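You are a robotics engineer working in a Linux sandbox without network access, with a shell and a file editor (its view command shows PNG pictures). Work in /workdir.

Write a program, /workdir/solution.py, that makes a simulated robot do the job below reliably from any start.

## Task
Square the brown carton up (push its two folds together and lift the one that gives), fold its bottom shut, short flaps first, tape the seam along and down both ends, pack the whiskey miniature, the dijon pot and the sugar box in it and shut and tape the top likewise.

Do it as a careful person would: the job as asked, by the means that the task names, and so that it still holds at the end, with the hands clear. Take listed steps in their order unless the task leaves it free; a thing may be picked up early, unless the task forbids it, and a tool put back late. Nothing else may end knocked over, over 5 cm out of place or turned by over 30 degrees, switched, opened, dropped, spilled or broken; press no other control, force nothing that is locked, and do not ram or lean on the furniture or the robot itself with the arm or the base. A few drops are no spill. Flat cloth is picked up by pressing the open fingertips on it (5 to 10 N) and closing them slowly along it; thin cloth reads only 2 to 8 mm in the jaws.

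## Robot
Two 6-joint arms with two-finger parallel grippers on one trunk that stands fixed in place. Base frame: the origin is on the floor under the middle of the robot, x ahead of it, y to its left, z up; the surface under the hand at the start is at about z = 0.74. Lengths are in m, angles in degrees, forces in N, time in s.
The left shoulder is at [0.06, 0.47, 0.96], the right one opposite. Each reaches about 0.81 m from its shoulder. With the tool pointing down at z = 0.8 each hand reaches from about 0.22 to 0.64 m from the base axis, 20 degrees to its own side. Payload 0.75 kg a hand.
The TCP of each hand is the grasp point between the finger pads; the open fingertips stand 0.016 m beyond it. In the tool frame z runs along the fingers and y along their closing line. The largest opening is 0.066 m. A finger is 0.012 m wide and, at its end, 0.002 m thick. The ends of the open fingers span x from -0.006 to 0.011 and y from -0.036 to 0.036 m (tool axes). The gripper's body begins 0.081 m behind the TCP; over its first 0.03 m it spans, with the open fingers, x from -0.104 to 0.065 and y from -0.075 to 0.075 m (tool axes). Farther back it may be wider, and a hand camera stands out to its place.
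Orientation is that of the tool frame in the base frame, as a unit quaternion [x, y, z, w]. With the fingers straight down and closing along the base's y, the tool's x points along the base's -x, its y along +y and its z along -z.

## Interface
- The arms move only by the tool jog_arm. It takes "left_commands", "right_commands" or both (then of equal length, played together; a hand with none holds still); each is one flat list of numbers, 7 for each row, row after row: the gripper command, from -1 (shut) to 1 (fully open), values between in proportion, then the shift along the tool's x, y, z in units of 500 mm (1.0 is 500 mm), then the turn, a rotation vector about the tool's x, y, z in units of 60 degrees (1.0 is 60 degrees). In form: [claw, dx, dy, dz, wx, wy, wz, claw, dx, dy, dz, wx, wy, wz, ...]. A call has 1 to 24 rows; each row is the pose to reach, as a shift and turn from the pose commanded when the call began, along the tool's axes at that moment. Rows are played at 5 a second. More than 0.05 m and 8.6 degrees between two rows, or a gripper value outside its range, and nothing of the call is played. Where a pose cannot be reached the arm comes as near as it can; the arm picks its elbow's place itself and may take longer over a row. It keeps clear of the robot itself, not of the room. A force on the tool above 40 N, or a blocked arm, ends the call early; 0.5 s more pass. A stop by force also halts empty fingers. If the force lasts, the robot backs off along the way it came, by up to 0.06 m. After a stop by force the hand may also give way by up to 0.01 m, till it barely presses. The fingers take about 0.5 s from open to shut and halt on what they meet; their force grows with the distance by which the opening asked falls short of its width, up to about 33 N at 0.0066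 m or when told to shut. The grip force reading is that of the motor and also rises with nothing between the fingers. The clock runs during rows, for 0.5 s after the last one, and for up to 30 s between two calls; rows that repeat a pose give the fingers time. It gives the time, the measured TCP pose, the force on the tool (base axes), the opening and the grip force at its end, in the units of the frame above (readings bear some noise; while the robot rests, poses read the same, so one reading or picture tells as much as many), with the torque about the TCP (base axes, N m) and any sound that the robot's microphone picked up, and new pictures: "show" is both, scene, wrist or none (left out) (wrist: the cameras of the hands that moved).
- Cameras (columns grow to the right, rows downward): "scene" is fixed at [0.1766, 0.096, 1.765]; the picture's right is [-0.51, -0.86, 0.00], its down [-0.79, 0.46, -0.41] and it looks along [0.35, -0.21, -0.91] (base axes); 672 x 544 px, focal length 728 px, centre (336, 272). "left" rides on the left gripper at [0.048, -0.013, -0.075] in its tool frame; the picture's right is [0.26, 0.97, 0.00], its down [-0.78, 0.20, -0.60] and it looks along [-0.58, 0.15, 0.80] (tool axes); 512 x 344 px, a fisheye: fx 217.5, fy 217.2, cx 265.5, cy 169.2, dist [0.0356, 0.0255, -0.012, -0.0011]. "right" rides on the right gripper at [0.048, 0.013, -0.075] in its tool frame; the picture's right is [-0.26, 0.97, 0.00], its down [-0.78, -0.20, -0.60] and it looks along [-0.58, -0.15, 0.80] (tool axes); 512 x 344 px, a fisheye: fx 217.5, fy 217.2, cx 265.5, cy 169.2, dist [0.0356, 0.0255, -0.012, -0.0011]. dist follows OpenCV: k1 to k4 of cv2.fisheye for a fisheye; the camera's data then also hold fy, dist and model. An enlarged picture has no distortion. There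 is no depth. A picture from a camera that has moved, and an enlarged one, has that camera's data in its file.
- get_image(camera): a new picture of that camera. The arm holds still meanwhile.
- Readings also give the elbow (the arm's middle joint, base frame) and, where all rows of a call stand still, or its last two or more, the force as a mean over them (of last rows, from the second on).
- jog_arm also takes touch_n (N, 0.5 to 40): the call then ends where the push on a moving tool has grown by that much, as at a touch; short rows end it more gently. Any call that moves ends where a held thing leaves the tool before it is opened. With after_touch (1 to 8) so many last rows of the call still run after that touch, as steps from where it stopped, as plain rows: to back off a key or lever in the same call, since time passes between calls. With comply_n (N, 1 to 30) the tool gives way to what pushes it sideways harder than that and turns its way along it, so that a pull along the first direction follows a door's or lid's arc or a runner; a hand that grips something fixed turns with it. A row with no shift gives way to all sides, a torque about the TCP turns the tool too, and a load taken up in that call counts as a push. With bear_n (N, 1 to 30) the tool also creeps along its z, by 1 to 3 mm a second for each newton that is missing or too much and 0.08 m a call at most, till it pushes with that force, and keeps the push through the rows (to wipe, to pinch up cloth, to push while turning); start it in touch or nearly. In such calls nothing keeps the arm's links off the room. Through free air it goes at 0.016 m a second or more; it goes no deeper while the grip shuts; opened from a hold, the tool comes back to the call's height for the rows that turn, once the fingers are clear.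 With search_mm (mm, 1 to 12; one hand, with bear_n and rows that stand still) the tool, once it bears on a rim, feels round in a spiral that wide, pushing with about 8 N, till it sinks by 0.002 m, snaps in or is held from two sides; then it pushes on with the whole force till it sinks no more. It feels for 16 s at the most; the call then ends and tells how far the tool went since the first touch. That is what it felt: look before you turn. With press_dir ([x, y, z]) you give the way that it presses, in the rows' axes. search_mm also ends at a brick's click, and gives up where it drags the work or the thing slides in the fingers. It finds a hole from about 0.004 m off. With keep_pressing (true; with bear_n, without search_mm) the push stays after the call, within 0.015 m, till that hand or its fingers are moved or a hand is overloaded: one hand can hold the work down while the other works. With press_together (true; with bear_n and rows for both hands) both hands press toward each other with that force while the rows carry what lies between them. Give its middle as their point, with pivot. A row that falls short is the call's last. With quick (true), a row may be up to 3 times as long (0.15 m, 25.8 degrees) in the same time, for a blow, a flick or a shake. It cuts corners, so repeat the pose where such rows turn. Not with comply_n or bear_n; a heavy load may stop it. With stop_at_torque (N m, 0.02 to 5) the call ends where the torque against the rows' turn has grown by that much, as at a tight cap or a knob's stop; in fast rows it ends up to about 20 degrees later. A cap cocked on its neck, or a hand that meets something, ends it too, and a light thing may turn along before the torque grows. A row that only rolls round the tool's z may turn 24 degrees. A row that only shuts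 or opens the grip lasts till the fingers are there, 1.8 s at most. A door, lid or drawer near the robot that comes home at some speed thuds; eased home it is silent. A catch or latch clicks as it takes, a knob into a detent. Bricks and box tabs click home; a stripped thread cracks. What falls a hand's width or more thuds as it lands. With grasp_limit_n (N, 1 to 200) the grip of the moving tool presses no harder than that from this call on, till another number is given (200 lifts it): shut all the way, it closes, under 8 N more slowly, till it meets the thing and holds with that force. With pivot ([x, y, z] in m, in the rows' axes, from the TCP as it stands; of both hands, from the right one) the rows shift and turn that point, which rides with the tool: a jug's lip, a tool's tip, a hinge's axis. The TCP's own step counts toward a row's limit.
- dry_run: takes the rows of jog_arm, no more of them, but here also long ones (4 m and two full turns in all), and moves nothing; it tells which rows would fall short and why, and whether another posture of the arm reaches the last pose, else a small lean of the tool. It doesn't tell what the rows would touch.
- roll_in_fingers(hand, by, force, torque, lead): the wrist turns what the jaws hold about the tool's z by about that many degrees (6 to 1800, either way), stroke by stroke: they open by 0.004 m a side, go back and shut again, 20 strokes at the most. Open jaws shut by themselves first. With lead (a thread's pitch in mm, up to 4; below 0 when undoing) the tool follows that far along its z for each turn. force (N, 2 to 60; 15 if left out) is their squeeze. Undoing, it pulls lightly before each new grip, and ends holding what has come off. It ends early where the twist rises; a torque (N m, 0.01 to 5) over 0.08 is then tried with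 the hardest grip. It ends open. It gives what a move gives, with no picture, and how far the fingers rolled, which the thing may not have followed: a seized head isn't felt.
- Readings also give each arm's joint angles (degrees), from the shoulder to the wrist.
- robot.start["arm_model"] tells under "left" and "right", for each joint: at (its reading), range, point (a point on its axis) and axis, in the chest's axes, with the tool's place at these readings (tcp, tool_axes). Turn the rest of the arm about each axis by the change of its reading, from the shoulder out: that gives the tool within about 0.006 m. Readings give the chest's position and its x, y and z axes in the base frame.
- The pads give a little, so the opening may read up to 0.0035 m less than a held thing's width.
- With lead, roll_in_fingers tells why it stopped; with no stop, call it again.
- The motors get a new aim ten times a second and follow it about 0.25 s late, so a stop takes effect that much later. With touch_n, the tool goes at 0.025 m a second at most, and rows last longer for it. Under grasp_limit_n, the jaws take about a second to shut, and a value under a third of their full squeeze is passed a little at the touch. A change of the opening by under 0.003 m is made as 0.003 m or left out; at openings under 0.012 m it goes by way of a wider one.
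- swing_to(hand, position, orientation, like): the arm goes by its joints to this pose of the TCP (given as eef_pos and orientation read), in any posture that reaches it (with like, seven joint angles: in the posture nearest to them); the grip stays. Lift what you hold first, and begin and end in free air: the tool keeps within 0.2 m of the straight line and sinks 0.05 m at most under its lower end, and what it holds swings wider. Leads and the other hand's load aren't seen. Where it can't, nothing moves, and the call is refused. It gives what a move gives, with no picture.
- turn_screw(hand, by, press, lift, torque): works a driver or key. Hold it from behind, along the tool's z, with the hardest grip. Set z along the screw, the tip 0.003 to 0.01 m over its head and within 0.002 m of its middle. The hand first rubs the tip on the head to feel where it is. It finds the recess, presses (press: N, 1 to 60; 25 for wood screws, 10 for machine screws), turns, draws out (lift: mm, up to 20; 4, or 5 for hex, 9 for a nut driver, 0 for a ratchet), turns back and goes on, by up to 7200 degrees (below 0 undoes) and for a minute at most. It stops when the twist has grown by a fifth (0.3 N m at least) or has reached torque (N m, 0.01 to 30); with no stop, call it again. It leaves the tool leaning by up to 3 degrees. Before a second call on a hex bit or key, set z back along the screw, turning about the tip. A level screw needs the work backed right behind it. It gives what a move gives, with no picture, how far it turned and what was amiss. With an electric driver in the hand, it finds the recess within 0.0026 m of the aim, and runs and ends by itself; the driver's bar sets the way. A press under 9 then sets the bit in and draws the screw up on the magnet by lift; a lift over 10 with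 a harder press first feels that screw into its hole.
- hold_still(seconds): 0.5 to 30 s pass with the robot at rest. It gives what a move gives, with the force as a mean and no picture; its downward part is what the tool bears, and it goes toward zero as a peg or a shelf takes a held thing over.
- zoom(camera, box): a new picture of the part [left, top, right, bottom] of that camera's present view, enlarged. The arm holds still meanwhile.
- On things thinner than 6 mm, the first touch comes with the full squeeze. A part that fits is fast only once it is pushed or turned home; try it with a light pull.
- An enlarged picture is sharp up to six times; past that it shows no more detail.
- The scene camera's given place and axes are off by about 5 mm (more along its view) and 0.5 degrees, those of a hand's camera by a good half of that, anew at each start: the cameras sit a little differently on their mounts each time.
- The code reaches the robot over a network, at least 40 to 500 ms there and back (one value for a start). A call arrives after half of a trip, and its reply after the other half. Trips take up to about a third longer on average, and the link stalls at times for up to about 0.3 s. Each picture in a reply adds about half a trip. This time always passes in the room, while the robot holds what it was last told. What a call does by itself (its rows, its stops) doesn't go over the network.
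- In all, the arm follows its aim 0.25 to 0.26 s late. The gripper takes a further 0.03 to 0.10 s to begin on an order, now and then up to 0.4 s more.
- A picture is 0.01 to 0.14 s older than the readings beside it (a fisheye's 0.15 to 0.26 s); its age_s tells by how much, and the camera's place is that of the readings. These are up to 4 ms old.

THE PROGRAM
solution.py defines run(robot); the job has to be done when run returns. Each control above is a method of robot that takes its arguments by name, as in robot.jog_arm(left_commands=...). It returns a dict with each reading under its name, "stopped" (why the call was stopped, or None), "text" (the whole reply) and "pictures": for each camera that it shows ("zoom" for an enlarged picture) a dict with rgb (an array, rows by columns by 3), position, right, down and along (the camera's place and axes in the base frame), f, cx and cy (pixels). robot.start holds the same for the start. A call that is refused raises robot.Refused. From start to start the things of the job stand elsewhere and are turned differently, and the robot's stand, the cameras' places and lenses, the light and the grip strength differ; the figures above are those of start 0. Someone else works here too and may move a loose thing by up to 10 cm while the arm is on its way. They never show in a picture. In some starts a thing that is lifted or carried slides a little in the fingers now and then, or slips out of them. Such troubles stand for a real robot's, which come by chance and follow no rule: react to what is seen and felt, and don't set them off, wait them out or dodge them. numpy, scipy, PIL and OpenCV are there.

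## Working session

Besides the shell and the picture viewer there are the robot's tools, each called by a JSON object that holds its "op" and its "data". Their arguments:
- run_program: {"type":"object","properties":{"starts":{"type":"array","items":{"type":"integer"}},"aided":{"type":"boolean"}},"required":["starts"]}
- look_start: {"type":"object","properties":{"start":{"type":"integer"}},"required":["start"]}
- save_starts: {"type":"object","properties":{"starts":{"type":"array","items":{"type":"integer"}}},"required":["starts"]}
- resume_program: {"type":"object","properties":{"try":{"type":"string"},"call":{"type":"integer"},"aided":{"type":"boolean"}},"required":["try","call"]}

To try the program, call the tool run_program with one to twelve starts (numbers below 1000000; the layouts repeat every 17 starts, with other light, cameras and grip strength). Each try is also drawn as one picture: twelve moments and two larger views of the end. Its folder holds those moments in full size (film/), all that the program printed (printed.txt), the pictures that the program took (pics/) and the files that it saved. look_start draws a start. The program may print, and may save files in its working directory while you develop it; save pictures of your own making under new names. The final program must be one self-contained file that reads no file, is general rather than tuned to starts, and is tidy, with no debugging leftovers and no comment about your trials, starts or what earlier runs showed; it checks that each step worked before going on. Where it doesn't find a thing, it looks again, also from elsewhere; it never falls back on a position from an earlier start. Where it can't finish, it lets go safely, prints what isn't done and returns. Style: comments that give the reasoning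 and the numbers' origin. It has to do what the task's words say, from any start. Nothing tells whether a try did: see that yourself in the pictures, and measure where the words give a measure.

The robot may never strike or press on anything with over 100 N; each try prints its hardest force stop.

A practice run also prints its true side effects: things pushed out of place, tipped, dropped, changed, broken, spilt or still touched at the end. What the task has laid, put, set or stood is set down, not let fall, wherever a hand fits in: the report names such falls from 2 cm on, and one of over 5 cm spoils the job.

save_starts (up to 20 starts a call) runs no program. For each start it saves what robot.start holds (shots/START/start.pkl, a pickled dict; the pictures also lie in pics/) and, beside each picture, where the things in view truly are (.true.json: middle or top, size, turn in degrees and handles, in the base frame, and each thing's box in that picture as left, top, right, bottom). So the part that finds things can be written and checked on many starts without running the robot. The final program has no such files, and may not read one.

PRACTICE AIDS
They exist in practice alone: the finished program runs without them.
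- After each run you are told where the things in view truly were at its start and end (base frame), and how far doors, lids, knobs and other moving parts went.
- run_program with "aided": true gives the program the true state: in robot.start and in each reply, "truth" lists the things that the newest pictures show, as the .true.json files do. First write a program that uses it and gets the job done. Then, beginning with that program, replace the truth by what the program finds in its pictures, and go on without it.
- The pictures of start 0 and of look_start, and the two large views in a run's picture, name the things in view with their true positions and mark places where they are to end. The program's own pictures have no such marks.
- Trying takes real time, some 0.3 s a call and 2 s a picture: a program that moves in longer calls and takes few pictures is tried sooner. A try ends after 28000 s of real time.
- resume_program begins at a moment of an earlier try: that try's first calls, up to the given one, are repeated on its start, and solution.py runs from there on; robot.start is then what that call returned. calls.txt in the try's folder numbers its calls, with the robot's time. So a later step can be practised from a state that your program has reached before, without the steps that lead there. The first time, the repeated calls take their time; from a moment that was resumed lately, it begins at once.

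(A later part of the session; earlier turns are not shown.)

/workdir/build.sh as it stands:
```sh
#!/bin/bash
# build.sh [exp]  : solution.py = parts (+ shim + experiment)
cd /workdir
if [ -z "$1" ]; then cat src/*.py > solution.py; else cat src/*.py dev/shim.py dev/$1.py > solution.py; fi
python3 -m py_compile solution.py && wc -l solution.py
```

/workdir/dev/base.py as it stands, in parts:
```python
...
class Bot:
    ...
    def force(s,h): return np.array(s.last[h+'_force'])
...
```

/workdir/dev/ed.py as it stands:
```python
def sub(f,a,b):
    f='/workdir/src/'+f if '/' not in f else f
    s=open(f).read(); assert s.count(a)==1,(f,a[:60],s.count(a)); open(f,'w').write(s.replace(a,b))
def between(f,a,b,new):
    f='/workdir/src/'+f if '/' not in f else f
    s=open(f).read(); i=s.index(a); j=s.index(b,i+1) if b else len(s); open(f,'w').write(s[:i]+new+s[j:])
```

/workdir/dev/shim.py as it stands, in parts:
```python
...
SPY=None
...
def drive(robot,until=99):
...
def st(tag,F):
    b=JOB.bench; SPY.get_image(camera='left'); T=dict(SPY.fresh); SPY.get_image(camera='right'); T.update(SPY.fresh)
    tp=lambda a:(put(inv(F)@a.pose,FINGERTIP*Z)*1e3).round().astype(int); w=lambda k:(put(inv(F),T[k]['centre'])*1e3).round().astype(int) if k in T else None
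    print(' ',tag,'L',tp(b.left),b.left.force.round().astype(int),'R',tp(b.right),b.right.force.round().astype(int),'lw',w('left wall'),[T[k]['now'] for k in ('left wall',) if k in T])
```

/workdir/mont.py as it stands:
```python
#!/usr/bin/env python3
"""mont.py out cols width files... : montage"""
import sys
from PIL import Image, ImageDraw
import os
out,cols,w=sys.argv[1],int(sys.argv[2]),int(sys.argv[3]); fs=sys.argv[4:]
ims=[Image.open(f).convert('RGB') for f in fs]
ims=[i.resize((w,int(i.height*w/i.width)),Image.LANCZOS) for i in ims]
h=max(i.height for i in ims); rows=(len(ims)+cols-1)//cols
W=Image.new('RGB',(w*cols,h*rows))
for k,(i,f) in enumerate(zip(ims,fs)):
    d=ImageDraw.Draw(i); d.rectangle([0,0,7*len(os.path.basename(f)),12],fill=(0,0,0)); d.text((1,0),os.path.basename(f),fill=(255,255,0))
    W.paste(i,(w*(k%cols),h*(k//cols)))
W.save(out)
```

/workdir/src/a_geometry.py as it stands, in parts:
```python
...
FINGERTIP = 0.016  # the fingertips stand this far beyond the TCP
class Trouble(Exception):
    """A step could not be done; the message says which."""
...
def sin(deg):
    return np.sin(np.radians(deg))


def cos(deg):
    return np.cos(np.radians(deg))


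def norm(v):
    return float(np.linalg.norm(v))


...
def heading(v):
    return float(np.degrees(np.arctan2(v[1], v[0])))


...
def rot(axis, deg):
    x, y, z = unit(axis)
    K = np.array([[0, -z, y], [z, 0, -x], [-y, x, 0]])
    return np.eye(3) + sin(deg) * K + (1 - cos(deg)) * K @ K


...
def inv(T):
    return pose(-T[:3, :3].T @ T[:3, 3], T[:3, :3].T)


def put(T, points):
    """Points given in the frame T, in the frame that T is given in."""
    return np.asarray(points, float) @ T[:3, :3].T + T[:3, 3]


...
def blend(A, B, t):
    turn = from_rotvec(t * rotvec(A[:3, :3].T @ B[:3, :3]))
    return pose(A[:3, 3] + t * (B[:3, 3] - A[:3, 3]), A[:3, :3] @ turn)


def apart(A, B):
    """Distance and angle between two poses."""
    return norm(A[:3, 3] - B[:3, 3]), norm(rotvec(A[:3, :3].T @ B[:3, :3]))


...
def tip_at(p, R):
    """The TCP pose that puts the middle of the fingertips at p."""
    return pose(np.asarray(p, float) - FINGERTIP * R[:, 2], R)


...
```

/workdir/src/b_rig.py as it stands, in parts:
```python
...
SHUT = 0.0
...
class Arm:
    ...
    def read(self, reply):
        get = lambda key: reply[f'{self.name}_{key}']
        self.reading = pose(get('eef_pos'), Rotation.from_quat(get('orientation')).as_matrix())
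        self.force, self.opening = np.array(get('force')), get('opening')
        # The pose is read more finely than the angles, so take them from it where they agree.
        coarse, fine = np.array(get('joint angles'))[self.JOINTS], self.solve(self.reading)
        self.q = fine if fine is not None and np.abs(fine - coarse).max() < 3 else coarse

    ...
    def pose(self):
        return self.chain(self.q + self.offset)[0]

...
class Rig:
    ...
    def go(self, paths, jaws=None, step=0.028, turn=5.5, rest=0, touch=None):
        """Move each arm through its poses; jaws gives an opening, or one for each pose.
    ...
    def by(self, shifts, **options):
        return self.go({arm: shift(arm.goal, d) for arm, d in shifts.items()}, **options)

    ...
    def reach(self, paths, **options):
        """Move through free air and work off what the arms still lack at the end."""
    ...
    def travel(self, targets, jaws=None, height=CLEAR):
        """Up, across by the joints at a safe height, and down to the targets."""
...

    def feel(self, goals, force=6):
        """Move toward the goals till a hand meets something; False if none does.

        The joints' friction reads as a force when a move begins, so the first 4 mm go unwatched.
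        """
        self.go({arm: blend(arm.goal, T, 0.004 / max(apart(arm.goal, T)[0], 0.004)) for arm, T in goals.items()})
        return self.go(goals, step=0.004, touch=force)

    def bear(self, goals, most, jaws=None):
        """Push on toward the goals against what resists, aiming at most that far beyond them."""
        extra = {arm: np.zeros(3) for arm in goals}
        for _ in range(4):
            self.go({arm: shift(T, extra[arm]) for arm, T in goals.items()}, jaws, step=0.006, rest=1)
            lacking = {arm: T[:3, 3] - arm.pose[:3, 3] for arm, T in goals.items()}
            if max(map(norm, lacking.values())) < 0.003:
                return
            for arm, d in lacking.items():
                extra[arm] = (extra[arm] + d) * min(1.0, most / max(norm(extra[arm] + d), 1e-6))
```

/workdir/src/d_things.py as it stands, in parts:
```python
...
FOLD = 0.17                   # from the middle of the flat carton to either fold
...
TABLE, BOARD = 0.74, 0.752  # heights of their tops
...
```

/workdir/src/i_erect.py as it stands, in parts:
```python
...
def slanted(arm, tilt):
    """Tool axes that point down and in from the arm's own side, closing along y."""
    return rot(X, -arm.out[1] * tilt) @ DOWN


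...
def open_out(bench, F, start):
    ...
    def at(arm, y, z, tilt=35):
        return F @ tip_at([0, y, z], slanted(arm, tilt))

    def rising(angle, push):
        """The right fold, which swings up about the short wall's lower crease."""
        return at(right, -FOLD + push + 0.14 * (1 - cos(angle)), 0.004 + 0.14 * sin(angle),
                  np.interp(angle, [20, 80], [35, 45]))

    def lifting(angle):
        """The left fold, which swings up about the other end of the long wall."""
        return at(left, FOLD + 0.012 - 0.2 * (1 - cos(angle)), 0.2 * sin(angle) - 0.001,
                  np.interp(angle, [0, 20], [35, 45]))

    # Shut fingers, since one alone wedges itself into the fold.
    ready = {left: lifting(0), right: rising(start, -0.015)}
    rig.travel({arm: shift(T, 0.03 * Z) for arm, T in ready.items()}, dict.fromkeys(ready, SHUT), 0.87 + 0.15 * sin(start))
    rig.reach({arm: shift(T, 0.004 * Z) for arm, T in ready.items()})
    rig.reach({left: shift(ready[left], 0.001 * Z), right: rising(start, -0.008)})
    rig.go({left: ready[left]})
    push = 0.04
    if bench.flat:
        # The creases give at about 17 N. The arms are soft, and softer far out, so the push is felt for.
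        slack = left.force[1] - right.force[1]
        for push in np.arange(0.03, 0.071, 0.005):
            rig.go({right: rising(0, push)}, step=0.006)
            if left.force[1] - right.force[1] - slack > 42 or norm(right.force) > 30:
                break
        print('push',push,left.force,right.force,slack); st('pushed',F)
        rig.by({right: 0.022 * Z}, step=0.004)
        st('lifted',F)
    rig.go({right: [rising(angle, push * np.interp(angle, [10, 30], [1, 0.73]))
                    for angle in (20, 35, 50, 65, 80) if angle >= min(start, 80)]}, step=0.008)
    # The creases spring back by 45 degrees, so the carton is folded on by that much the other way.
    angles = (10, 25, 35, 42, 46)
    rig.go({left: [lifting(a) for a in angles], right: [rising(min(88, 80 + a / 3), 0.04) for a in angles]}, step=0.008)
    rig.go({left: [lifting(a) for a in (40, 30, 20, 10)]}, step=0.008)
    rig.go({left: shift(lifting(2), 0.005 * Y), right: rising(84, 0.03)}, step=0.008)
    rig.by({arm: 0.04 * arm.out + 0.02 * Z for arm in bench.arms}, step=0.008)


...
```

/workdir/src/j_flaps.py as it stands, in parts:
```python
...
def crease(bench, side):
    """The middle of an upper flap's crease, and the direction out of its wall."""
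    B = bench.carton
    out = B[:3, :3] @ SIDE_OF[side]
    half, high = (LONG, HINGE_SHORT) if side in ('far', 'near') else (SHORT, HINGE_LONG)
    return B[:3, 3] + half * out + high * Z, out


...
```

{"op": "run_program", "data": {"starts": [31,19,22,26], "aided": true}}

```text
start 31: the program ran to its end; ended at 369 s after 255 calls; force stops 1, the hardest at 40 N; side effects: parcel board is still touched; parcel is still touched; parcel right is still touched; picture: runs/067_start31/film.png
truly, at the start (base frame, m): brown carton middle [0.36, -0.263, 0.754], turned -85.0 degrees; whiskey miniature middle [0.314, -0.007, 0.792], turned 22.0 degrees; brown carton inside top [0.316, -0.267, 0.825], turned -85.0 degrees; dijon pot middle [0.338, 0.137, 0.778], turned -74.0 degrees; sugar box middle [0.49, -0.057, 0.791], turned -41.0 degrees; brown carton back wall middle [0.373, -0.402, 0.763], turned to 178.0 degrees (shut 90.0, open 0.0); brown carton back top flap middle [0.459, -0.394, 0.763], turned to 0.0 degrees (shut 90.0, open 0.0); grey packing board middle [0.349, -0.31, 0.746], turned -89.0 degrees; brown carton back bottom flap middle [0.287, -0.41, 0.763], turned to 0.0 degrees (shut 90.0, open 0.0); brown carton left wall middle [0.357, -0.233, 0.76], turned to 2.0 degrees (shut 90.0, open 0.0); brown carton front top flap middle [0.446, -0.255, 0.754], turned to 0.0 degrees (shut 90.0, open 0.0); brown carton left top flap middle [0.439, -0.225, 0.76], turned to 0.0 degrees (shut 90.0, open 0.0); brown carton front bottom flap middle [0.274, -0.271, 0.754], turned to 0.0 degrees (shut 90.0, open 0.0); brown carton left bottom flap middle [0.275, -0.241, 0.76], turned to 0.0 degrees (shut 90.0, open 0.0); carton leaflet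 middle [0.661, -0.306, 0.873], turned -92.0 degrees; red tape gun middle [0.352, -0.625, 0.781], turned 1.0 degrees
truly, at the end (base frame, m): brown carton middle [0.366, -0.026, 0.788], turned -80.0 degrees; whiskey miniature middle [0.425, 0.459, 0.78], turned 22.0 degrees; brown carton inside top [0.317, -0.009, 0.856], turned -80.0 degrees; dijon pot middle [0.306, 0.451, 0.773], turned -73.0 degrees; sugar box middle [0.543, 0.462, 0.779], turned -40.0 degrees; brown carton left wall middle [0.36, 0.004, 0.784], turned to 2.0 degrees (shut 90.0, open 0.0); brown carton right wall middle [0.394, -0.182, 0.85], turned to 2.0 degrees (shut 90.0, open 0.0); brown carton left bottom flap middle [0.279, -0.011, 0.784], turned to 0.0 degrees (shut 90.0, open 0.0); brown carton left top flap middle [0.441, 0.019, 0.784], turned to 0.0 degrees (shut 90.0, open 0.0); brown carton back wall middle [0.389, -0.152, 0.845], turned to 178.0 degrees (shut 90.0, open 0.0); brown carton right bottom flap middle [0.313, -0.197, 0.85], turned to -0.0 degrees (shut 90.0, open 0.0); brown carton right top flap middle [0.476, -0.167, 0.85], turned to -0.0 degrees (shut 90.0, open 0.0); brown carton front bottom flap middle [0.281, -0.041, 0.788], turned to 0.1 degrees (shut 90.0, open 0.0); brown carton front top flap middle [0.451, -0.01, 0.788], turned to 0.1 degrees (shut 90.0, open 0.0); brown carton back bottom flap middle [0.304, -0.168, 0.845], turned to 0.0 degrees (shut 90.0, open 0.0); brown carton back top flap middle [0.474, -0.136, 0.845], turned to 0.0 degrees (shut 90.0, open 0.0)
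truly, parts that move: brown carton back wall turns from 90 (shut) to 0 (open) degrees: 178 at the start, 178 to 178 on the way, 178 at the end; brown carton back top flap turns from 90 (shut) to 0 (open) degrees: 0 at the start, 0 to 0 on the way, 0 at the end; brown carton back bottom flap turns from 90 (shut) to 0 (open) degrees: 0 at the start, 0 to 0 on the way, 0 at the end; brown carton left wall turns from 90 (shut) to 0 (open) degrees: 2 at the start, 2 to 2 on the way, 2 at the end; brown carton front top flap turns from 90 (shut) to 0 (open) degrees: 0 at the start, 0 to 0.1 on the way, 0.1 at the end; brown carton left top flap turns from 90 (shut) to 0 (open) degrees: 0 at the start, 0 to 0 on the way, 0 at the end; brown carton front bottom flap turns from 90 (shut) to 0 (open) degrees: 0 at the start, 0 to 0.1 on the way, 0.1 at the end; brown carton left bottom flap turns from 90 (shut) to 0 (open) degrees: 0 at the start, 0 to 0 on the way, 0 at the end
DONE 0 finding the carton #76 t=110 real 57
DONE 1 setting the goods asid #198 t=291 real 105
  inspect l0.72 r0.72 s0.80 skew 0 [0, 0, 0, 0] # 234  backB=0 backT=0 backW=178 frontB=0 frontT=0 leftB=0 leftT=0 leftW=2
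push 0.03 [-3.6  8.8 15.2] [ -9.1 -28.7  14.3] 1.4
  pushed L [  2 183   1] [-4  9 15] R [   3 -159    0] [ -9 -29  14] lw [  1 116  10] [2.0]
  lifted L [  2 183   1] [-4  9 16] R [   6 -158   22] [ 10 -18  -6] lw [  1 117  15] [2.0]
  [stop] 254 stopped in row 17 (right hand): the force on the tool passed its limit at 40 N (the readings are from after th
TROUBLE in squaring the carton up # 254 : stopped in row 17 (right hand): the force on the tool passed its limit at 40 N (the readings are from after the stop); the commanded pose is now the measured one
   # 255 true [ 0.377 -0.089  0.817] yaw -79.6 err [-10. -29. -65.] 85.5 backB=0 backT=0 backW=178 frontB=0 frontT=0 leftB=0 leftT=0 leftW=2 rightB=-0 rightT=-0 rightW=2

start 19: the program ran to its end; ended at 309 s after 224 calls; force stops 1, the hardest at 44 N; side effects: parcel gun is still touched; picture: runs/067_start19/film.png
truly, at the start (base frame, m): brown carton middle [0.321, -0.087, 0.754], turned -90.0 degrees; whiskey miniature middle [0.225, 0.2, 0.792], turned -15.0 degrees; brown carton inside top [0.277, -0.087, 0.825], turned -90.0 degrees; dijon pot middle [0.394, 0.209, 0.785], turned -51.0 degrees; sugar box middle [0.505, 0.086, 0.791], turned -151.0 degrees; brown carton left wall middle [0.321, -0.057, 0.76], turned to 2.0 degrees (shut 90.0, open 0.0); brown carton left top flap middle [0.404, -0.056, 0.76], turned to 0.0 degrees (shut 90.0, open 0.0); brown carton front top flap middle [0.408, -0.087, 0.754], turned to 0.0 degrees (shut 90.0, open 0.0); grey packing board middle [0.347, -0.157, 0.746], turned -90.0 degrees; brown carton left bottom flap middle [0.239, -0.057, 0.76], turned to 0.0 degrees (shut 90.0, open 0.0); brown carton back wall middle [0.322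, -0.227, 0.763], turned to 178.0 degrees (shut 90.0, open 0.0); brown carton front bottom flap middle [0.235, -0.087, 0.754], turned to 0.0 degrees (shut 90.0, open 0.0); brown carton back top flap middle [0.408, -0.226, 0.763], turned to 0.0 degrees (shut 90.0, open 0.0); brown carton back bottom flap middle [0.236, -0.227, 0.763], turned to 0.0 degrees (shut 90.0, open 0.0); carton leaflet middle [0.671, -0.151, 0.873], turned -88.0 degrees; red tape gun middle [0.347, -0.472, 0.781], turned 0.0 degrees
truly, at the end (base frame, m): whiskey miniature middle [0.316, 0.458, 0.78], turned -14.0 degrees; brown carton inside top [0.309, -0.052, 0.825], turned -89.0 degrees; dijon pot middle [0.434, 0.455, 0.773], turned -52.0 degrees; sugar box middle [0.556, 0.454, 0.779], turned -160.0 degrees; brown carton left wall middle [0.353, -0.021, 0.76], turned to 2.0 degrees (shut 90.0, open 0.0); brown carton right wall middle [0.356, -0.221, 0.756], turned to 2.0 degrees (shut 90.0, open 0.0); brown carton left top flap middle [0.436, -0.02, 0.76], turned to 0.0 degrees (shut 90.0, open 0.0); brown carton back wall middle [0.355, -0.191, 0.763], turned to 178.0 degrees (shut 90.0, open 0.0); brown carton left bottom flap middle [0.271, -0.022, 0.76], turned to 0.0 degrees (shut 90.0, open 0.0); brown carton right bottom flap middle [0.273, -0.222, 0.756], turned to -0.0 degrees (shut 90.0, open 0.0); brown carton front top flap middle [0.44, -0.05, 0.754], turned to 0.1 degrees (shut 90.0, open 0.0); brown carton back top flap middle [0.442, -0.19, 0.763], turned to 0.0 degrees (shut 90.0, open 0.0); brown carton front bottom flap middle [0.267, -0.052, 0.754], turned to 0.1 degrees (shut 90.0, open 0.0); brown carton back bottom flap middle [0.269, -0.192, 0.763], turned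 to 0.0 degrees (shut 90.0, open 0.0); red tape gun middle [0.347, -0.472, 0.784], turned -1.0 degrees; grey packing board middle [0.347, -0.157, 0.746], turned -90.0 degrees
truly, parts that move: brown carton left wall turns from 90 (shut) to 0 (open) degrees: 2 at the start, 2 to 2 on the way, 2 at the end; brown carton left top flap turns from 90 (shut) to 0 (open) degrees: 0 at the start, 0 to 0 on the way, 0 at the end; brown carton front top flap turns from 90 (shut) to 0 (open) degrees: 0 at the start, 0 to 0.1 on the way, 0.1 at the end; brown carton left bottom flap turns from 90 (shut) to 0 (open) degrees: 0 at the start, 0 to 0 on the way, 0 at the end; brown carton back wall turns from 90 (shut) to 0 (open) degrees: 178 at the start, 178 to 178 on the way, 178 at the end; brown carton front bottom flap turns from 90 (shut) to 0 (open) degrees: 0 at the start, 0 to 0.1 on the way, 0.1 at the end; brown carton back top flap turns from 90 (shut) to 0 (open) degrees: 0 at the start, 0 to 0 on the way, 0 at the end; brown carton back bottom flap turns from 90 (shut) to 0 (open) degrees: 0 at the start, 0 to 0 on the way, 0 at the end
DONE 0 finding the carton #70 t=98 real 52
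DONE 1 setting the goods asid #177 t=250 real 92
  inspect l0.75 r0.72 s0.84 skew 0 [0, 0, 0, 0] # 214  backB=0 backT=0 backW=178 frontB=0 frontT=0 leftB=0 leftT=0 leftW=2
  [stop] 223 stopped in row 1 (right hand): the force on the tool passed its limit at 44 N (the readings are from after the
TROUBLE in squaring the carton up # 223 : stopped in row 1 (right hand): the force on the tool passed its limit at 44 N (the readings are from after the stop); the commanded pose is now the measured one
   # 224  backB=0 backT=0 backW=178 frontB=0 frontT=0 leftB=0 leftT=0 leftW=2

start 22: the program ran to its end; ended at 350 s after 246 calls; force stops 0; side effects: none; picture: runs/067_start22/film.png
truly, at the start (base frame, m): whiskey miniature middle [0.428, 0.197, 0.792], turned 85.0 degrees; brown carton inside top [0.428, -0.029, 0.825], turned -90.0 degrees; dijon pot middle [0.527, 0.251, 0.785], turned -83.0 degrees; sugar box middle [0.621, 0.118, 0.791], turned 100.0 degrees; brown carton back bottom flap middle [0.385, -0.169, 0.763], turned to 0.0 degrees (shut 90.0, open 0.0); brown carton front bottom flap middle [0.386, -0.029, 0.754], turned to 0.0 degrees (shut 90.0, open 0.0); brown carton left bottom flap middle [0.39, 0.001, 0.76], turned to 0.0 degrees (shut 90.0, open 0.0); brown carton back wall middle [0.472, -0.169, 0.763], turned to 178.0 degrees (shut 90.0, open 0.0); brown carton left wall middle [0.472, 0.001, 0.76], turned to 2.0 degrees (shut 90.0, open 0.0); grey packing board middle [0.497, -0.099, 0.746], turned -90.0 degrees; brown carton back top flap middle [0.558, -0.17, 0.763], turned to 0.0 degrees (shut 90.0, open 0.0); brown carton front top flap middle [0.559, -0.03, 0.754], turned to 0.0 degrees (shut 90.0, open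 0.0); brown carton left top flap middle [0.555, 0.0, 0.76], turned to 0.0 degrees (shut 90.0, open 0.0); red tape gun middle [0.494, -0.414, 0.781], turned 0.0 degrees
truly, at the end (base frame, m): brown carton middle [0.472, -0.029, 0.754], turned -90.0 degrees; whiskey miniature middle [0.309, 0.459, 0.78], turned 84.0 degrees; brown carton inside top [0.428, -0.029, 0.825], turned -90.0 degrees; dijon pot middle [0.427, 0.46, 0.773], turned -83.0 degrees; sugar box middle [0.621, 0.118, 0.791], turned 100.0 degrees; brown carton left top flap middle [0.555, 0.0, 0.76], turned to 0.0 degrees (shut 90.0, open 0.0); brown carton front top flap middle [0.559, -0.03, 0.754], turned to 0.0 degrees (shut 90.0, open 0.0); brown carton left wall middle [0.472, 0.001, 0.76], turned to 2.0 degrees (shut 90.0, open 0.0); brown carton left bottom flap middle [0.39, 0.001, 0.76], turned to 0.0 degrees (shut 90.0, open 0.0); grey packing board middle [0.497, -0.099, 0.746], turned -90.0 degrees; carton leaflet middle [0.804, -0.111, 0.873], turned -88.0 degrees; brown carton front bottom flap middle [0.386, -0.029, 0.754], turned to 0.0 degrees (shut 90.0, open 0.0); brown carton back top flap middle [0.558, -0.17, 0.763], turned to 0.0 degrees (shut 90.0, open 0.0); brown carton back wall middle [0.472, -0.169, 0.763], turned to 178.0 degrees (shut 90.0, open 0.0); brown carton right top flap middle [0.554, -0.2, 0.756], turned to -0.0 degrees (shut 90.0, open 0.0); brown carton right wall middle [0.471, -0.199, 0.756], turned to 2.0 degrees (shut 90.0, open 0.0)
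truly, parts that move: brown carton back bottom flap turns from 90 (shut) to 0 (open) degrees: 0 at the start, 0 to 0 on the way, 0 at the end; brown carton front bottom flap turns from 90 (shut) to 0 (open) degrees: 0 at the start, 0 to 0 on the way, 0 at the end; brown carton left bottom flap turns from 90 (shut) to 0 (open) degrees: 0 at the start, 0 to 0 on the way, 0 at the end; brown carton back wall turns from 90 (shut) to 0 (open) degrees: 178 at the start, 178 to 178 on the way, 178 at the end; brown carton left wall turns from 90 (shut) to 0 (open) degrees: 2 at the start, 2 to 2 on the way, 2 at the end; brown carton back top flap turns from 90 (shut) to 0 (open) degrees: 0 at the start, 0 to 0 on the way, 0 at the end; brown carton front top flap turns from 90 (shut) to 0 (open) degrees: 0 at the start, 0 to 0 on the way, 0 at the end; brown carton left top flap turns from 90 (shut) to 0 (open) degrees: 0 at the start, 0 to 0 on the way, 0 at the end
DONE 0 finding the carton #73 t=109 real 56
TROUBLE in setting the goods aside # 245 : the sugar box could not be stood aside
   # 246 true [ 0.472 -0.099  0.758] yaw -90.0 err [-1. -2. -6.] 89.4 backB=0 backT=0 backW=178 frontB=0 frontT=0 leftB=0 leftT=0 leftW=2 rightB=-0

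start 26: the program ran to its end; ended at 331 s after 235 calls; force stops 1, the hardest at 40 N; side effects: parcel is still touched; parcel right is still touched; picture: runs/067_start26/film.png
truly, at the start (base frame, m): brown carton middle [0.428, -0.157, 0.754], turned -90.0 degrees; whiskey miniature middle [0.345, 0.157, 0.792], turned 141.0 degrees; brown carton inside top [0.383, -0.157, 0.825], turned -90.0 degrees; dijon pot middle [0.476, 0.256, 0.766], turned -2.0 degrees; sugar box middle [0.598, 0.102, 0.791], turned 97.0 degrees; brown carton left bottom flap middle [0.346, -0.127, 0.76], turned to 0.0 degrees (shut 90.0, open 0.0); brown carton front bottom flap middle [0.342, -0.157, 0.754], turned to 0.0 degrees (shut 90.0, open 0.0); brown carton back bottom flap middle [0.342, -0.297, 0.763], turned to 0.0 degrees (shut 90.0, open 0.0); brown carton left wall middle [0.428, -0.127, 0.76], turned to 2.0 degrees (shut 90.0, open 0.0); brown carton back wall middle [0.428, -0.297, 0.763], turned to 178.0 degrees (shut 90.0, open 0.0); grey packing board middle [0.453, -0.227, 0.746], turned -90.0 degrees; brown carton left top flap middle [0.511, -0.127, 0.76], turned to 0.0 degrees (shut 90.0, open 0.0); brown carton front top flap middle [0.514, -0.157, 0.754], turned to 0.0 degrees (shut 90.0, open 0.0); brown carton back top flap middle [0.514, -0.297, 0.763], turned to 0.0 degrees (shut 90.0, open 0.0)
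truly, at the end (base frame, m): brown carton middle [0.424, -0.009, 0.791], turned -86.0 degrees; whiskey miniature middle [0.304, 0.461, 0.78], turned 141.0 degrees; brown carton inside top [0.378, 0.015, 0.858], turned -86.0 degrees; dijon pot middle [0.426, 0.468, 0.773], turned -45.0 degrees; sugar box middle [0.544, 0.461, 0.779], turned 100.0 degrees; brown carton left wall middle [0.422, 0.021, 0.786], turned to 2.0 degrees (shut 90.0, open 0.0); brown carton right wall middle [0.436, -0.165, 0.857], turned to 2.0 degrees (shut 90.0, open 0.0); brown carton left top flap middle [0.504, 0.028, 0.786], turned to 0.0 degrees (shut 90.0, open 0.0); brown carton back wall middle [0.434, -0.135, 0.852], turned to 178.0 degrees (shut 90.0, open 0.0); brown carton left bottom flap middle [0.34, 0.015, 0.786], turned to 0.0 degrees (shut 90.0, open 0.0); brown carton right bottom flap middle [0.354, -0.171, 0.857], turned to -0.0 degrees (shut 90.0, open 0.0); brown carton front top flap middle [0.51, -0.002, 0.791], turned to 0.1 degrees (shut 90.0, open 0.0); brown carton front bottom flap middle [0.338, -0.016, 0.791], turned to 0.1 degrees (shut 90.0, open 0.0); brown carton back bottom flap middle [0.348, -0.141, 0.852], turned to 0.0 degrees (shut 90.0, open 0.0); brown carton back top flap middle [0.52, -0.128, 0.852], turned to 0.0 degrees (shut 90.0, open 0.0); grey packing board middle [0.453, -0.227, 0.746], turned -90.0 degrees
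truly, parts that move: brown carton left bottom flap turns from 90 (shut) to 0 (open) degrees: 0 at the start, 0 to 0 on the way, 0 at the end; brown carton front bottom flap turns from 90 (shut) to 0 (open) degrees: 0 at the start, 0 to 0.1 on the way, 0.1 at the end; brown carton back bottom flap turns from 90 (shut) to 0 (open) degrees: 0 at the start, 0 to 0 on the way, 0 at the end; brown carton left wall turns from 90 (shut) to 0 (open) degrees: 2 at the start, 2 to 2 on the way, 2 at the end; brown carton back wall turns from 90 (shut) to 0 (open) degrees: 178 at the start, 178 to 178 on the way, 178 at the end; brown carton left top flap turns from 90 (shut) to 0 (open) degrees: 0 at the start, 0 to 0 on the way, 0 at the end; brown carton front top flap turns from 90 (shut) to 0 (open) degrees: 0 at the start, 0 to 0.1 on the way, 0.1 at the end; brown carton back top flap turns from 90 (shut) to 0 (open) degrees: 0 at the start, 0 to 0 on the way, 0 at the end
DONE 0 finding the carton #72 t=99 real 61
DONE 1 setting the goods asid #186 t=266 real 102
  inspect l0.68 r0.66 s0.67 skew 0 [0, 0, 0, 0] # 218  backB=0 backT=0 backW=178 frontB=0 frontT=0 leftB=0 leftT=0 leftW=2
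push 0.039999999999999994 [-3.6 16.2 11.9] [ -8.4 -28.9  12.2] 7.800000000000001
  pushed L [ 11 191  -1] [-4 16 12] R [   9 -153    1] [ -8 -29  12] lw [  2 122   8] [2.0]
  lifted L [ 12 192  -1] [-3 16 12] R [   7 -151   19] [  9 -20  -9] lw [  2 124  12] [2.0]
  [stop] 234 stopped in row 19 (right hand): the force on the tool passed its limit at 40 N (the readings are from after th
TROUBLE in squaring the carton up # 234 : stopped in row 19 (right hand): the force on the tool passed its limit at 40 N (the readings are from after the stop); the commanded pose is now the measured one
   # 235 true [ 0.429 -0.072  0.822] yaw -85.7 err [-18. -41. -69.] 85.9 backB=0 backT=0 backW=178 frontB=0 frontT=0 leftB=0 leftT=0 leftW=2 rightB=-0 rightW=2
```

```bash
cd /workdir && tail -32 runs/067_start22/calls.txt | tr '\n' ';' | sed 's/ s jog_arm//g'; python3 mont.py v/a.png 3 430 $(ls runs/067_start22/pics/*.png | tail -3)
```

```text
215 308.5;216 312.7;217 313.7;218 314.8;219 315.7;220 316.6;221 316.8 s get_image;222 318.2;223 319.2;224 320.1;225 321.1;226 322.0;227 324.5;228 325.6;229 326.5;230 330.7;231 331.6;232 332.5;233 332.7 s get_image;234 335.2;235 339.3;236 340.3;237 341.3;238 342.3;239 343.2;240 343.4 s get_image;241 344.9;242 345.8;243 346.7;244 348.5;245 349.4;246 349.6 s get_image;
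```

View /workdir/v/a.png

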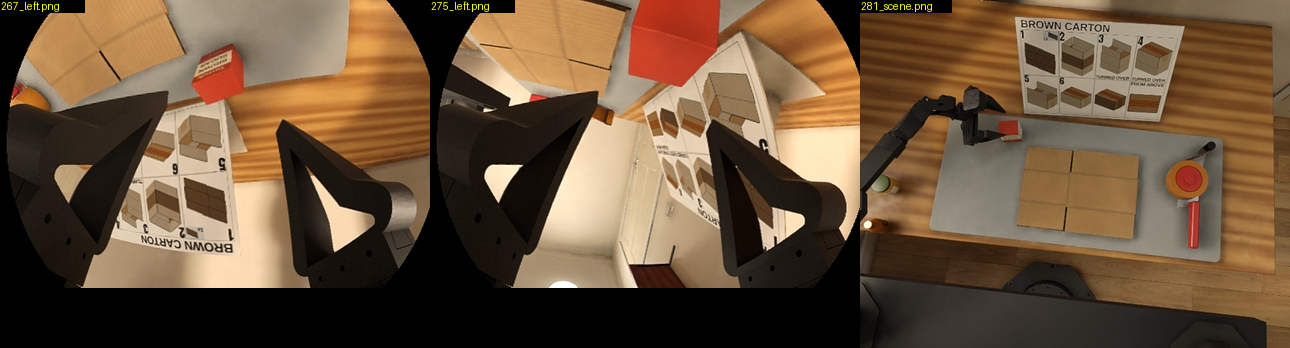

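```bash
cd /workdir && python3 - <<'E'
exec(open('/workdir/dev/ed.py').read())
between('b_rig.py','''    def feel(self''','''    def bear(''','''    def feel(self, goals, force=6):
        """Move toward the goals till a hand meets something; False if none does.

        The joints' friction reads as a force, most of all when a move begins. So the first
        4 mm go unwatched, and a touch counts only if the next try gets no farther.
        """
        for _ in range(8):
            before = {arm: arm.pose for arm in goals}
            self.go({arm: blend(arm.goal, T, 0.004 / max(apart(arm.goal, T)[0], 0.004)) for arm, T in goals.items()})
            if not self.go(goals, step=0.004, touch=force):
                return False
            if max(apart(arm.pose, T)[0] for arm, T in before.items()) < 0.003:
                break
        return True

''')
sub('i_erect.py','''        """The right fold, which swings up about the short wall's lower crease."""
        return at(right, -FOLD + push + 0.14 * (1 - cos(angle)), 0.004 + 0.14 * sin(angle),
                  np.interp(angle, [20, 80], [35, 45]))''','''        """The right fold, which swings up about the short wall's lower crease.

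        The flat carton buckles only if it is pushed high on this fold and low on the other.
        The fingers taper by 21 degrees, so at 12 they overhang the fold and meet its upper edge.
        """
        return at(right, -FOLD + push + 0.14 * (1 - cos(angle)), 0.004 + 0.14 * sin(angle),
                  np.interp(angle, [20, 80], [12, 45]))''')
sub('i_erect.py','rising(start, -0.015)}','rising(start, -0.02)}')
sub('i_erect.py','rising(start, -0.008)})','rising(start, -0.012)})')
sub('i_erect.py','np.arange(0.03, 0.071, 0.005)','np.arange(0.02, 0.071, 0.005)')
sub('i_erect.py','''        st('lifted',F)
''','''        st('lifted',F)
    for angle in (20,35,50,65):
        rig.go({right: rising(angle, push * np.interp(angle, [10, 30], [1, 0.73]))}, step=0.008); st(angle,F)
    start=80
''')
E
./build.sh exp
```

```text
1879 solution.py
```

{"op": "resume_program", "data": {"try": "067_start31", "call": 198, "aided": true}}

```text
start 31: the program ran to its end; ended at 575 s after 181 calls; force stops 0; side effects: none; picture: runs/068_start31/film.png
truly, at the start (base frame, m): brown carton middle [0.36, -0.263, 0.754], turned -85.0 degrees; whiskey miniature middle [0.314, -0.007, 0.792], turned 22.0 degrees; brown carton inside top [0.316, -0.267, 0.825], turned -85.0 degrees; dijon pot middle [0.338, 0.137, 0.778], turned -74.0 degrees; sugar box middle [0.49, -0.057, 0.791], turned -41.0 degrees; brown carton back wall middle [0.373, -0.402, 0.763], turned to 178.0 degrees (shut 90.0, open 0.0); brown carton back top flap middle [0.459, -0.394, 0.763], turned to 0.0 degrees (shut 90.0, open 0.0); grey packing board middle [0.349, -0.31, 0.746], turned -89.0 degrees; brown carton back bottom flap middle [0.287, -0.41, 0.763], turned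 to 0.0 degrees (shut 90.0, open 0.0); brown carton left wall middle [0.357, -0.233, 0.76], turned to 2.0 degrees (shut 90.0, open 0.0); brown carton front top flap middle [0.446, -0.255, 0.754], turned to 0.0 degrees (shut 90.0, open 0.0); brown carton left top flap middle [0.439, -0.225, 0.76], turned to 0.0 degrees (shut 90.0, open 0.0); brown carton front bottom flap middle [0.274, -0.271, 0.754], turned to 0.0 degrees (shut 90.0, open 0.0); brown carton left bottom flap middle [0.275, -0.241, 0.76], turned to 0.0 degrees (shut 90.0, open 0.0); carton leaflet middle [0.661, -0.306, 0.873], turned -92.0 degrees; red tape gun middle [0.352, -0.625, 0.781], turned 1.0 degrees
truly, at the end (base frame, m): brown carton middle [0.366, -0.117, 0.873], turned 5.0 degrees; whiskey miniature middle [0.425, 0.459, 0.78], turned 22.0 degrees; brown carton inside top [0.36, -0.045, 0.918], turned 5.0 degrees; dijon pot middle [0.306, 0.451, 0.773], turned -73.0 degrees; sugar box middle [0.543, 0.462, 0.779], turned -40.0 degrees; brown carton back bottom flap middle [0.363, 0.002, 0.949], turned to 45.2 degrees (shut 90.0, open 0.0); brown carton front bottom flap middle [0.364, -0.091, 0.949], turned to 45.6 degrees (shut 90.0, open 0.0); brown carton left bottom flap middle [0.298, -0.052, 0.92], turned to 89.6 degrees (shut 90.0, open 0.0); brown carton right bottom flap middle [0.429, -0.038, 0.921], turned to 89.3 degrees (shut 90.0, open 0.0); brown carton back wall middle [0.361, 0.027, 0.873], turned to 92.8 degrees (shut 90.0, open 0.0); brown carton left wall middle [0.262, -0.053, 0.873], turned to 87.2 degrees (shut 90.0, open 0.0); brown carton back top flap middle [0.361, 0.026, 0.787], turned to 1.6 degrees (shut 90.0, open 0.0); brown carton front top flap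 middle [0.366, -0.117, 0.787], turned to 0.1 degrees (shut 90.0, open 0.0); brown carton left top flap middle [0.262, -0.053, 0.791], turned to 0.0 degrees (shut 90.0, open 0.0); grey packing board middle [0.349, -0.31, 0.746], turned -89.0 degrees; carton leaflet middle [0.661, -0.306, 0.873], turned -92.0 degrees
truly, parts that move: brown carton back wall turns from 90 (shut) to 0 (open) degrees: 178 at the start, 45 to 178 on the way, 92.8 at the end; brown carton back top flap turns from 90 (shut) to 0 (open) degrees: 0 at the start, -0.5 to 1.6 on the way, 1.6 at the end; brown carton back bottom flap turns from 90 (shut) to 0 (open) degrees: 0 at the start, 0 to 90.3 on the way, 45.2 at the end; brown carton left wall turns from 90 (shut) to 0 (open) degrees: 2 at the start, 2 to 135.1 on the way, 87.2 at the end; brown carton front top flap turns from 90 (shut) to 0 (open) degrees: 0 at the start, 0 to 2.9 on the way, 0.1 at the end; brown carton left top flap turns from 90 (shut) to 0 (open) degrees: 0 at the start, 0 to 0 on the way, 0 at the end; brown carton front bottom flap turns from 90 (shut) to 0 (open) degrees: 0 at the start, -1 to 90.3 on the way, 45.6 at the end; brown carton left bottom flap turns from 90 (shut) to 0 (open) degrees: 0 at the start, 0 to 155.3 on the way, 89.6 at the end
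  inspect l0.73 r0.72 s0.81 skew 0 [0, 0, 0, 0] # 234  backB=0 backT=0 backW=178 frontB=0 frontT=0 leftB=0 leftT=0 leftW=2
push 0.030000000000000002 [-0.3  7.5 14.4] [-10.5 -30.2  13.1] -1.9
  pushed L [  1 181   1] [ 0  8 14] R [   2 -162    2] [-10 -30  13] lw [  0 114  10] [2.0]
  lifted L [  1 182   1] [ 0  7 16] R [   1 -161   20] [ -1 -23  -6] lw [  0 115  14] [2.0]
  20 L [  1 182   1] [-1  8 16] R [   4 -157   49] [  0 -23  -3] lw [  0 116  20] [2.0]
  35 L [  1 182   1] [ 0  7 14] R [   2 -134   84] [ 5 -9  0] lw [ -1 130  51] [38.2]
  50 L [  1 182   1] [ 0  6 14] R [   3 -105  116] [-1 -7  0] lw [  0 145  66] [56.4]
  65 L [  1 182   1] [ 0  7 14] R [  1 -68 138] [-2 -4 -2] lw [ -1 164  76] [73.4]
  inspect l0.77 r0.80 s0.79 skew 4 [0, 0, 3, -9] # 288 true [ 0.357 -0.064  0.825] yaw -85.5 err [ 2. -1. -0.] -0.3 backB=0 backT=0 backW=93 frontB=0 leftB=0 leftT=0 leftW=87 rightB=0 rightT=0 rightW=87
DONE 2 squaring the carton up #289 t=421 real 85
  inspect l0.75 r0.75 s0.82 skew -2 [0, 0, 0, 0] # 313 true [ 0.368 -0.036  0.873] yaw 88.0 err [ 2. -2.  0.] 0.1 backB=0 backT=0 backW=88 frontB=0 frontT=2 leftB=0 leftT=0 leftW=92 rightB=0 rightT=0 rightW=92
DONE 3 standing it bottom up #314 t=469 real 29
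  [stop] 323 stopped in row 12 (left hand): the held thing left the tool; the commanded pose is now the measured one
  [stop] 324 stopped in row 2 (left hand): the held thing left the tool; the commanded pose is now the measured one
  [stop] 325 stopped in row 1 (left hand): the held thing left the tool; the commanded pose is now the measured one
  [stop] 327 stopped in row 1 (right hand): the held thing left the tool; the commanded pose is now the measured one
  inspect l0.73 r0.72 s0.85 skew 1 [90, 90, 27, 0] # 338 true [ 0.37  -0.036  0.873] yaw 87.2 err [ 2. -2.  0.] 0.0 backB=0 backT=0 backW=90 frontB=0 frontT=1 leftB=88 leftT=0 leftW=90 rightB=88 rightT=0 rightW=90
DONE 4 folding the bottom's s #339 t=509 real 29
  inspect l0.87 r0.80 s0.73 skew 3 [90, 90, 0, 0] # 360 true [ 0.365 -0.046  0.873] yaw 4.8 err [ 2. -1.  1.] -0.2 backB=0 backT=1 backW=93 frontB=-1 frontT=1 leftB=88 leftT=0 leftW=87 rightB=87 rightW=87
DONE 5 turning it lengthwise #361 t=545 real 23
  inspect l0.79 r0.79 s0.84 skew 3 [90, 90, 45, 45] # 378 true [ 0.364 -0.045  0.873] yaw 2.0 err [ 2. -2. -0.] 2.6 backB=45 backT=2 backW=93 frontB=46 frontT=0 leftB=90 leftT=0 leftW=87 rightB=89
DONE 6 folding the bottom's l #379 t=575 real 19
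```

```bash
cd /workdir && cat > dev/exp.py <<'E'
def open_out(bench,F,start):
    rig, left, right = bench.rig, bench.left, bench.right
    def tr():
        SPY.get_image(camera='left'); T=dict(SPY.fresh); SPY.get_image(camera='right'); T.update(SPY.fresh); return T
    for lt,lz,rt,rz in ((35,-1,12,4),(35,-1,0,4),(35,-1,-12,4),(35,-1,35,9),(35,-1,12,9),(20,-1,0,4),(20,1,12,9),(8,1,12,9),(35,2,20,9)):
        T=tr(); lw=np.array(T['left wall']['centre']); yaw=T['left wall']['yaw']+90 if abs(T['left wall'].get('yaw',0)+90)<20 else heading(F[:3,0])
        F=pose([0,0,0],rot(Z,yaw)); F[:3,3]=lw-F[:3,:3]@[0,0.1,0]; F[2,3]=BOARD
        at=lambda arm,y,z,t:F@tip_at([0,y,z],slanted(arm,t))
        rig.reach({left:at(left,FOLD+0.012,0.03,lt),right:at(right,-FOLD-0.025,0.03,rt)},jaws={left:SHUT,right:SHUT}) if lt!=35 or rt!=12 or rz!=4 else rig.travel({left:at(left,FOLD+0.012,0.03,lt),right:at(right,-FOLD-0.025,0.03,rt)},{left:SHUT,right:SHUT},0.87)
        rig.reach({left:at(left,FOLD+0.008,lz/1e3+0.002,lt),right:at(right,-FOLD-0.015,rz/1e3,rt)})
        rig.go({left:at(left,FOLD+0.008,lz/1e3,lt)})
        rig.go({right:at(right,-FOLD+0.014,rz/1e3+0.001,rt)},step=0.006); z0=put(inv(F)@right.pose,FINGERTIP*Z)[2]
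        rig.go({right:at(right,-FOLD+0.016,rz/1e3+0.018,rt)},step=0.004)
        out=[]
        for p in np.arange(0.016,0.07,0.005):
            rig.go({right:at(right,-FOLD+p,rz/1e3+0.018,rt)},step=0.006)
            T=tr(); a=T['left wall']['now']; out.append(f"{-right.force[1]:.0f}/{left.force[1]:.0f}")
            if a>3 or norm(right.force)>32: break
        print((lt,lz,rt,rz),f'z0 {z0*1e3:.0f} p {p*1e3:.0f} ang',a,'lwz',round((T['left wall']['centre'][2]-BOARD)*1e3),' '.join(out))
        rig.go({right:at(right,-FOLD+0.016,rz/1e3+0.003,rt)},step=0.006)
        rig.go({right:at(right,-FOLD-0.02,0.01,rt)},step=0.008)
        rig.go({left:at(left,FOLD+0.03,0.01,lt)},step=0.008)
        rig.by({left:0.03*Z,right:0.03*Z})
    raise Trouble('x')
def run(robot): drive(robot)
E
./build.sh exp
```

```text
1902 solution.py
```

{"op": "resume_program", "data": {"try": "067_start31", "call": 198, "aided": true}}

```text
start 31: the program ran to its end; ended at 625 s after 378 calls; force stops 0; side effects: parcel is still touched; parcel front bottom is still touched; picture: runs/069_start31/film.png
truly, at the start (base frame, m): brown carton middle [0.36, -0.263, 0.754], turned -85.0 degrees; whiskey miniature middle [0.314, -0.007, 0.792], turned 22.0 degrees; brown carton inside top [0.316, -0.267, 0.825], turned -85.0 degrees; dijon pot middle [0.338, 0.137, 0.778], turned -74.0 degrees; sugar box middle [0.49, -0.057, 0.791], turned -41.0 degrees; brown carton back wall middle [0.373, -0.402, 0.763], turned to 178.0 degrees (shut 90.0, open 0.0); brown carton back top flap middle [0.459, -0.394, 0.763], turned to 0.0 degrees (shut 90.0, open 0.0); grey packing board middle [0.349, -0.31, 0.746], turned -89.0 degrees; brown carton back bottom flap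 middle [0.287, -0.41, 0.763], turned to 0.0 degrees (shut 90.0, open 0.0); brown carton left wall middle [0.357, -0.233, 0.76], turned to 2.0 degrees (shut 90.0, open 0.0); brown carton front top flap middle [0.446, -0.255, 0.754], turned to 0.0 degrees (shut 90.0, open 0.0); brown carton left top flap middle [0.439, -0.225, 0.76], turned to 0.0 degrees (shut 90.0, open 0.0); brown carton front bottom flap middle [0.274, -0.271, 0.754], turned to 0.0 degrees (shut 90.0, open 0.0); brown carton left bottom flap middle [0.275, -0.241, 0.76], turned to 0.0 degrees (shut 90.0, open 0.0); carton leaflet middle [0.661, -0.306, 0.873], turned -92.0 degrees; red tape gun middle [0.352, -0.625, 0.781], turned 1.0 degrees
truly, at the end (base frame, m): brown carton middle [0.326, 0.2, 0.785], turned -63.0 degrees; whiskey miniature middle [0.425, 0.459, 0.78], turned 22.0 degrees; brown carton inside top [0.28, 0.171, 0.849], turned -63.0 degrees; dijon pot middle [0.306, 0.451, 0.773], turned -73.0 degrees; sugar box middle [0.543, 0.462, 0.779], turned -40.0 degrees; brown carton left wall middle [0.311, 0.226, 0.793], turned to 2.0 degrees (shut 90.0, open 0.0); brown carton left bottom flap middle [0.238, 0.19, 0.782], turned to -1.0 degrees (shut 90.0, open 0.0); brown carton left top flap middle [0.384, 0.262, 0.805], turned to -0.3 degrees (shut 90.0, open 0.0); brown carton right bottom flap middle [0.33, 0.013, 0.762], turned to 0.6 degrees (shut 90.0, open 0.0); brown carton front bottom flap middle [0.249, 0.162, 0.771], turned to -1.7 degrees (shut 90.0, open 0.0); brown carton right wall middle [0.403, 0.049, 0.773], turned to 2.0 degrees (shut 90.0, open 0.0); brown carton front top flap middle [0.402, 0.238, 0.797], turned to 0.6 degrees (shut 90.0, open 0.0);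 brown carton back bottom flap middle [0.312, 0.037, 0.77], turned to -0.2 degrees (shut 90.0, open 0.0); brown carton back wall middle [0.389, 0.075, 0.782], turned to 178.0 degrees (shut 90.0, open 0.0); brown carton back top flap middle [0.465, 0.113, 0.794], turned to -0.1 degrees (shut 90.0, open 0.0); grey packing board middle [0.349, -0.31, 0.746], turned -89.0 degrees
truly, parts that move: brown carton back wall turns from 90 (shut) to 0 (open) degrees: 178 at the start, 177.6 to 178 on the way, 178 at the end; brown carton back top flap turns from 90 (shut) to 0 (open) degrees: 0 at the start, -0.1 to 0 on the way, -0.1 at the end; brown carton back bottom flap turns from 90 (shut) to 0 (open) degrees: 0 at the start, -0.3 to 0 on the way, -0.2 at the end; brown carton left wall turns from 90 (shut) to 0 (open) degrees: 2 at the start, 2 to 2.4 on the way, 2 at the end; brown carton front top flap turns from 90 (shut) to 0 (open) degrees: 0 at the start, 0 to 0.7 on the way, 0.6 at the end; brown carton left top flap turns from 90 (shut) to 0 (open) degrees: 0 at the start, -0.3 to 0 on the way, -0.3 at the end; brown carton front bottom flap turns from 90 (shut) to 0 (open) degrees: 0 at the start, -1.8 to 1 on the way, -1.7 at the end; brown carton left bottom flap turns from 90 (shut) to 0 (open) degrees: 0 at the start, -1.1 to 0 on the way, -1 at the end
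  inspect l0.72 r0.77 s0.81 skew 0 [0, 0, 0, 0] # 235  backB=0 backT=0 backW=178 frontB=0 frontT=0 leftB=0 leftT=0 leftW=2
(35, -1, 12, 4) z0 4 p 51 ang 2.0 lwz 12 7/4 14/5 18/6 23/6 26/9 27/9 30/10 33/12
(35, -1, 0, 4) z0 4 p 41 ang 2.0 lwz 11 12/9 18/10 23/11 26/12 30/13 33/14
(35, -1, -12, 4) z0 5 p 41 ang 2.0 lwz 11 10/10 20/11 26/13 28/16 30/14 34/16
(35, -1, 35, 9) z0 9 p 56 ang 2.0 lwz 9 4/6 11/8 17/9 23/11 24/11 29/14 29/15 30/15 34/16
(35, -1, 12, 9) z0 10 p 46 ang 2.0 lwz 6 7/6 16/7 20/9 21/9 25/12 29/13 32/14
(20, -1, 0, 4) z0 4 p 46 ang 2.0 lwz 4 9/7 21/9 24/10 24/12 28/13 31/16 32/16
(20, 1, 12, 9) z0 9 p 51 ang 2.0 lwz 5 5/8 17/9 21/11 25/14 26/14 28/16 30/17 34/18
(8, 1, 12, 9) z0 9 p 61 ang 2.0 lwz 3 7/4 17/5 20/7 22/9 24/12 27/13 28/14 31/15 31/18 32/18
(35, 2, 20, 9) z0 8 p 56 ang 2.2 lwz 4 6/5 17/5 19/7 23/7 23/10 26/12 29/14 31/17 33/18
TROUBLE in squaring the carton up # 575 : x
   # 576 true [0.358 0.138 0.784] yaw 35.4 err [  21. -260.  -31.] -17.7 backB=-0 backT=-0 backW=178 frontB=-2 frontT=1 leftB=-1 leftT=-0 leftW=2 rightB=1
```

```bash
cd /workdir && cat > dev/exp.py <<'E'
def open_out(bench,F,start):
    rig, left, right = bench.rig, bench.left, bench.right
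    def tr(both=False):
        SPY.get_image(camera='left'); T=dict(SPY.fresh)
        if both or 'left wall' not in T: SPY.get_image(camera='right'); T.update(SPY.fresh)
        return T
    first=True
    for lts,lz,rts,rz in ((range(45,0,-5),-1,[5]*9,4),(range(5,50,5),-1,[5]*9,4),([35]*9,-1,range(0,45,5),4),([35],2,[5],4),([35],3.5,[5],4),([35],5,[5],4),([35],2.5,[35],7.5),([35],2.5,[35],10)):
        T=tr(True); lw=np.array(T['left wall']['centre']); yaw=heading(lw-np.array(T['back wall']['centre']))-90
        F=pose([0,0,0],rot(Z,yaw)); F[:3,3]=lw-F[:3,:3]@[0,0.1,0]; F[2,3]=BOARD
        at=lambda arm,y,z,t:F@tip_at([0,y,z],slanted(arm,t))
        lt,rt=lts[0],rts[0]; P={left:at(left,FOLD+0.012,0.03,lt),right:at(right,-FOLD-0.025,0.03,rt)}
        rig.travel(P,{left:SHUT,right:SHUT},0.87) if first else rig.reach(P)
        first=False
        rig.reach({left:at(left,FOLD+0.012,lz/1e3+0.001,lt),right:at(right,-FOLD-0.015,rz/1e3,rt)})
        rig.reach({left:at(left,FOLD+0.004,lz/1e3,lt),right:at(right,-FOLD-0.008,rz/1e3,rt)})
        yl,yr=FOLD-0.008,-FOLD+0.008
        rig.go({left:at(left,yl,lz/1e3+0.001,lt),right:at(right,yr,rz/1e3+0.001,rt)},step=0.004)
        z0=[round(put(inv(F)@a.pose,FINGERTIP*Z)[2]*1e3,1) for a in (left,right)]
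        yl,yr=yl-0.008,yr+0.008
        rig.go({left:at(left,yl,lz/1e3+0.002,lt),right:at(right,yr,rz/1e3+0.024,rt)},step=0.004)
        for _ in range(8):
            if max(norm(left.force),norm(right.force))>26: break
            yl,yr=yl-0.003,yr+0.003
            rig.go({left:at(left,yl,lz/1e3+0.002,lt),right:at(right,yr,rz/1e3+0.024,rt)},step=0.004)
        out=[]
        for lt,rt in zip(lts,rts):
            rig.go({left:at(left,yl,lz/1e3+0.002,lt),right:at(right,yr,rz/1e3+0.024,rt)},turn=2)
            T=tr(); a=T['left wall']['now']; out.append(f"{lt},{rt}:{left.force[1]:.0f}/{-right.force[1]:.0f}")
            if a>3: break
        print(lz,rz,'z0',*z0,'ang',a,'lwz',round((T['left wall']['centre'][2]-BOARD)*1e3),' '.join(out[:1]+out[1:][-2:]))
        rig.go({left:at(left,FOLD-0.008,lz/1e3+0.001,lt),right:at(right,-FOLD+0.008,rz/1e3+0.003,rt)},step=0.006)
        rig.go({left:at(left,FOLD+0.02,0.005,lt),right:at(right,-FOLD-0.025,0.008,rt)},step=0.008)
        rig.by({left:0.03*Z,right:0.03*Z})
    raise Trouble('x')
def run(robot): drive(robot)
E
./build.sh exp
```

```text
1913 solution.py
```

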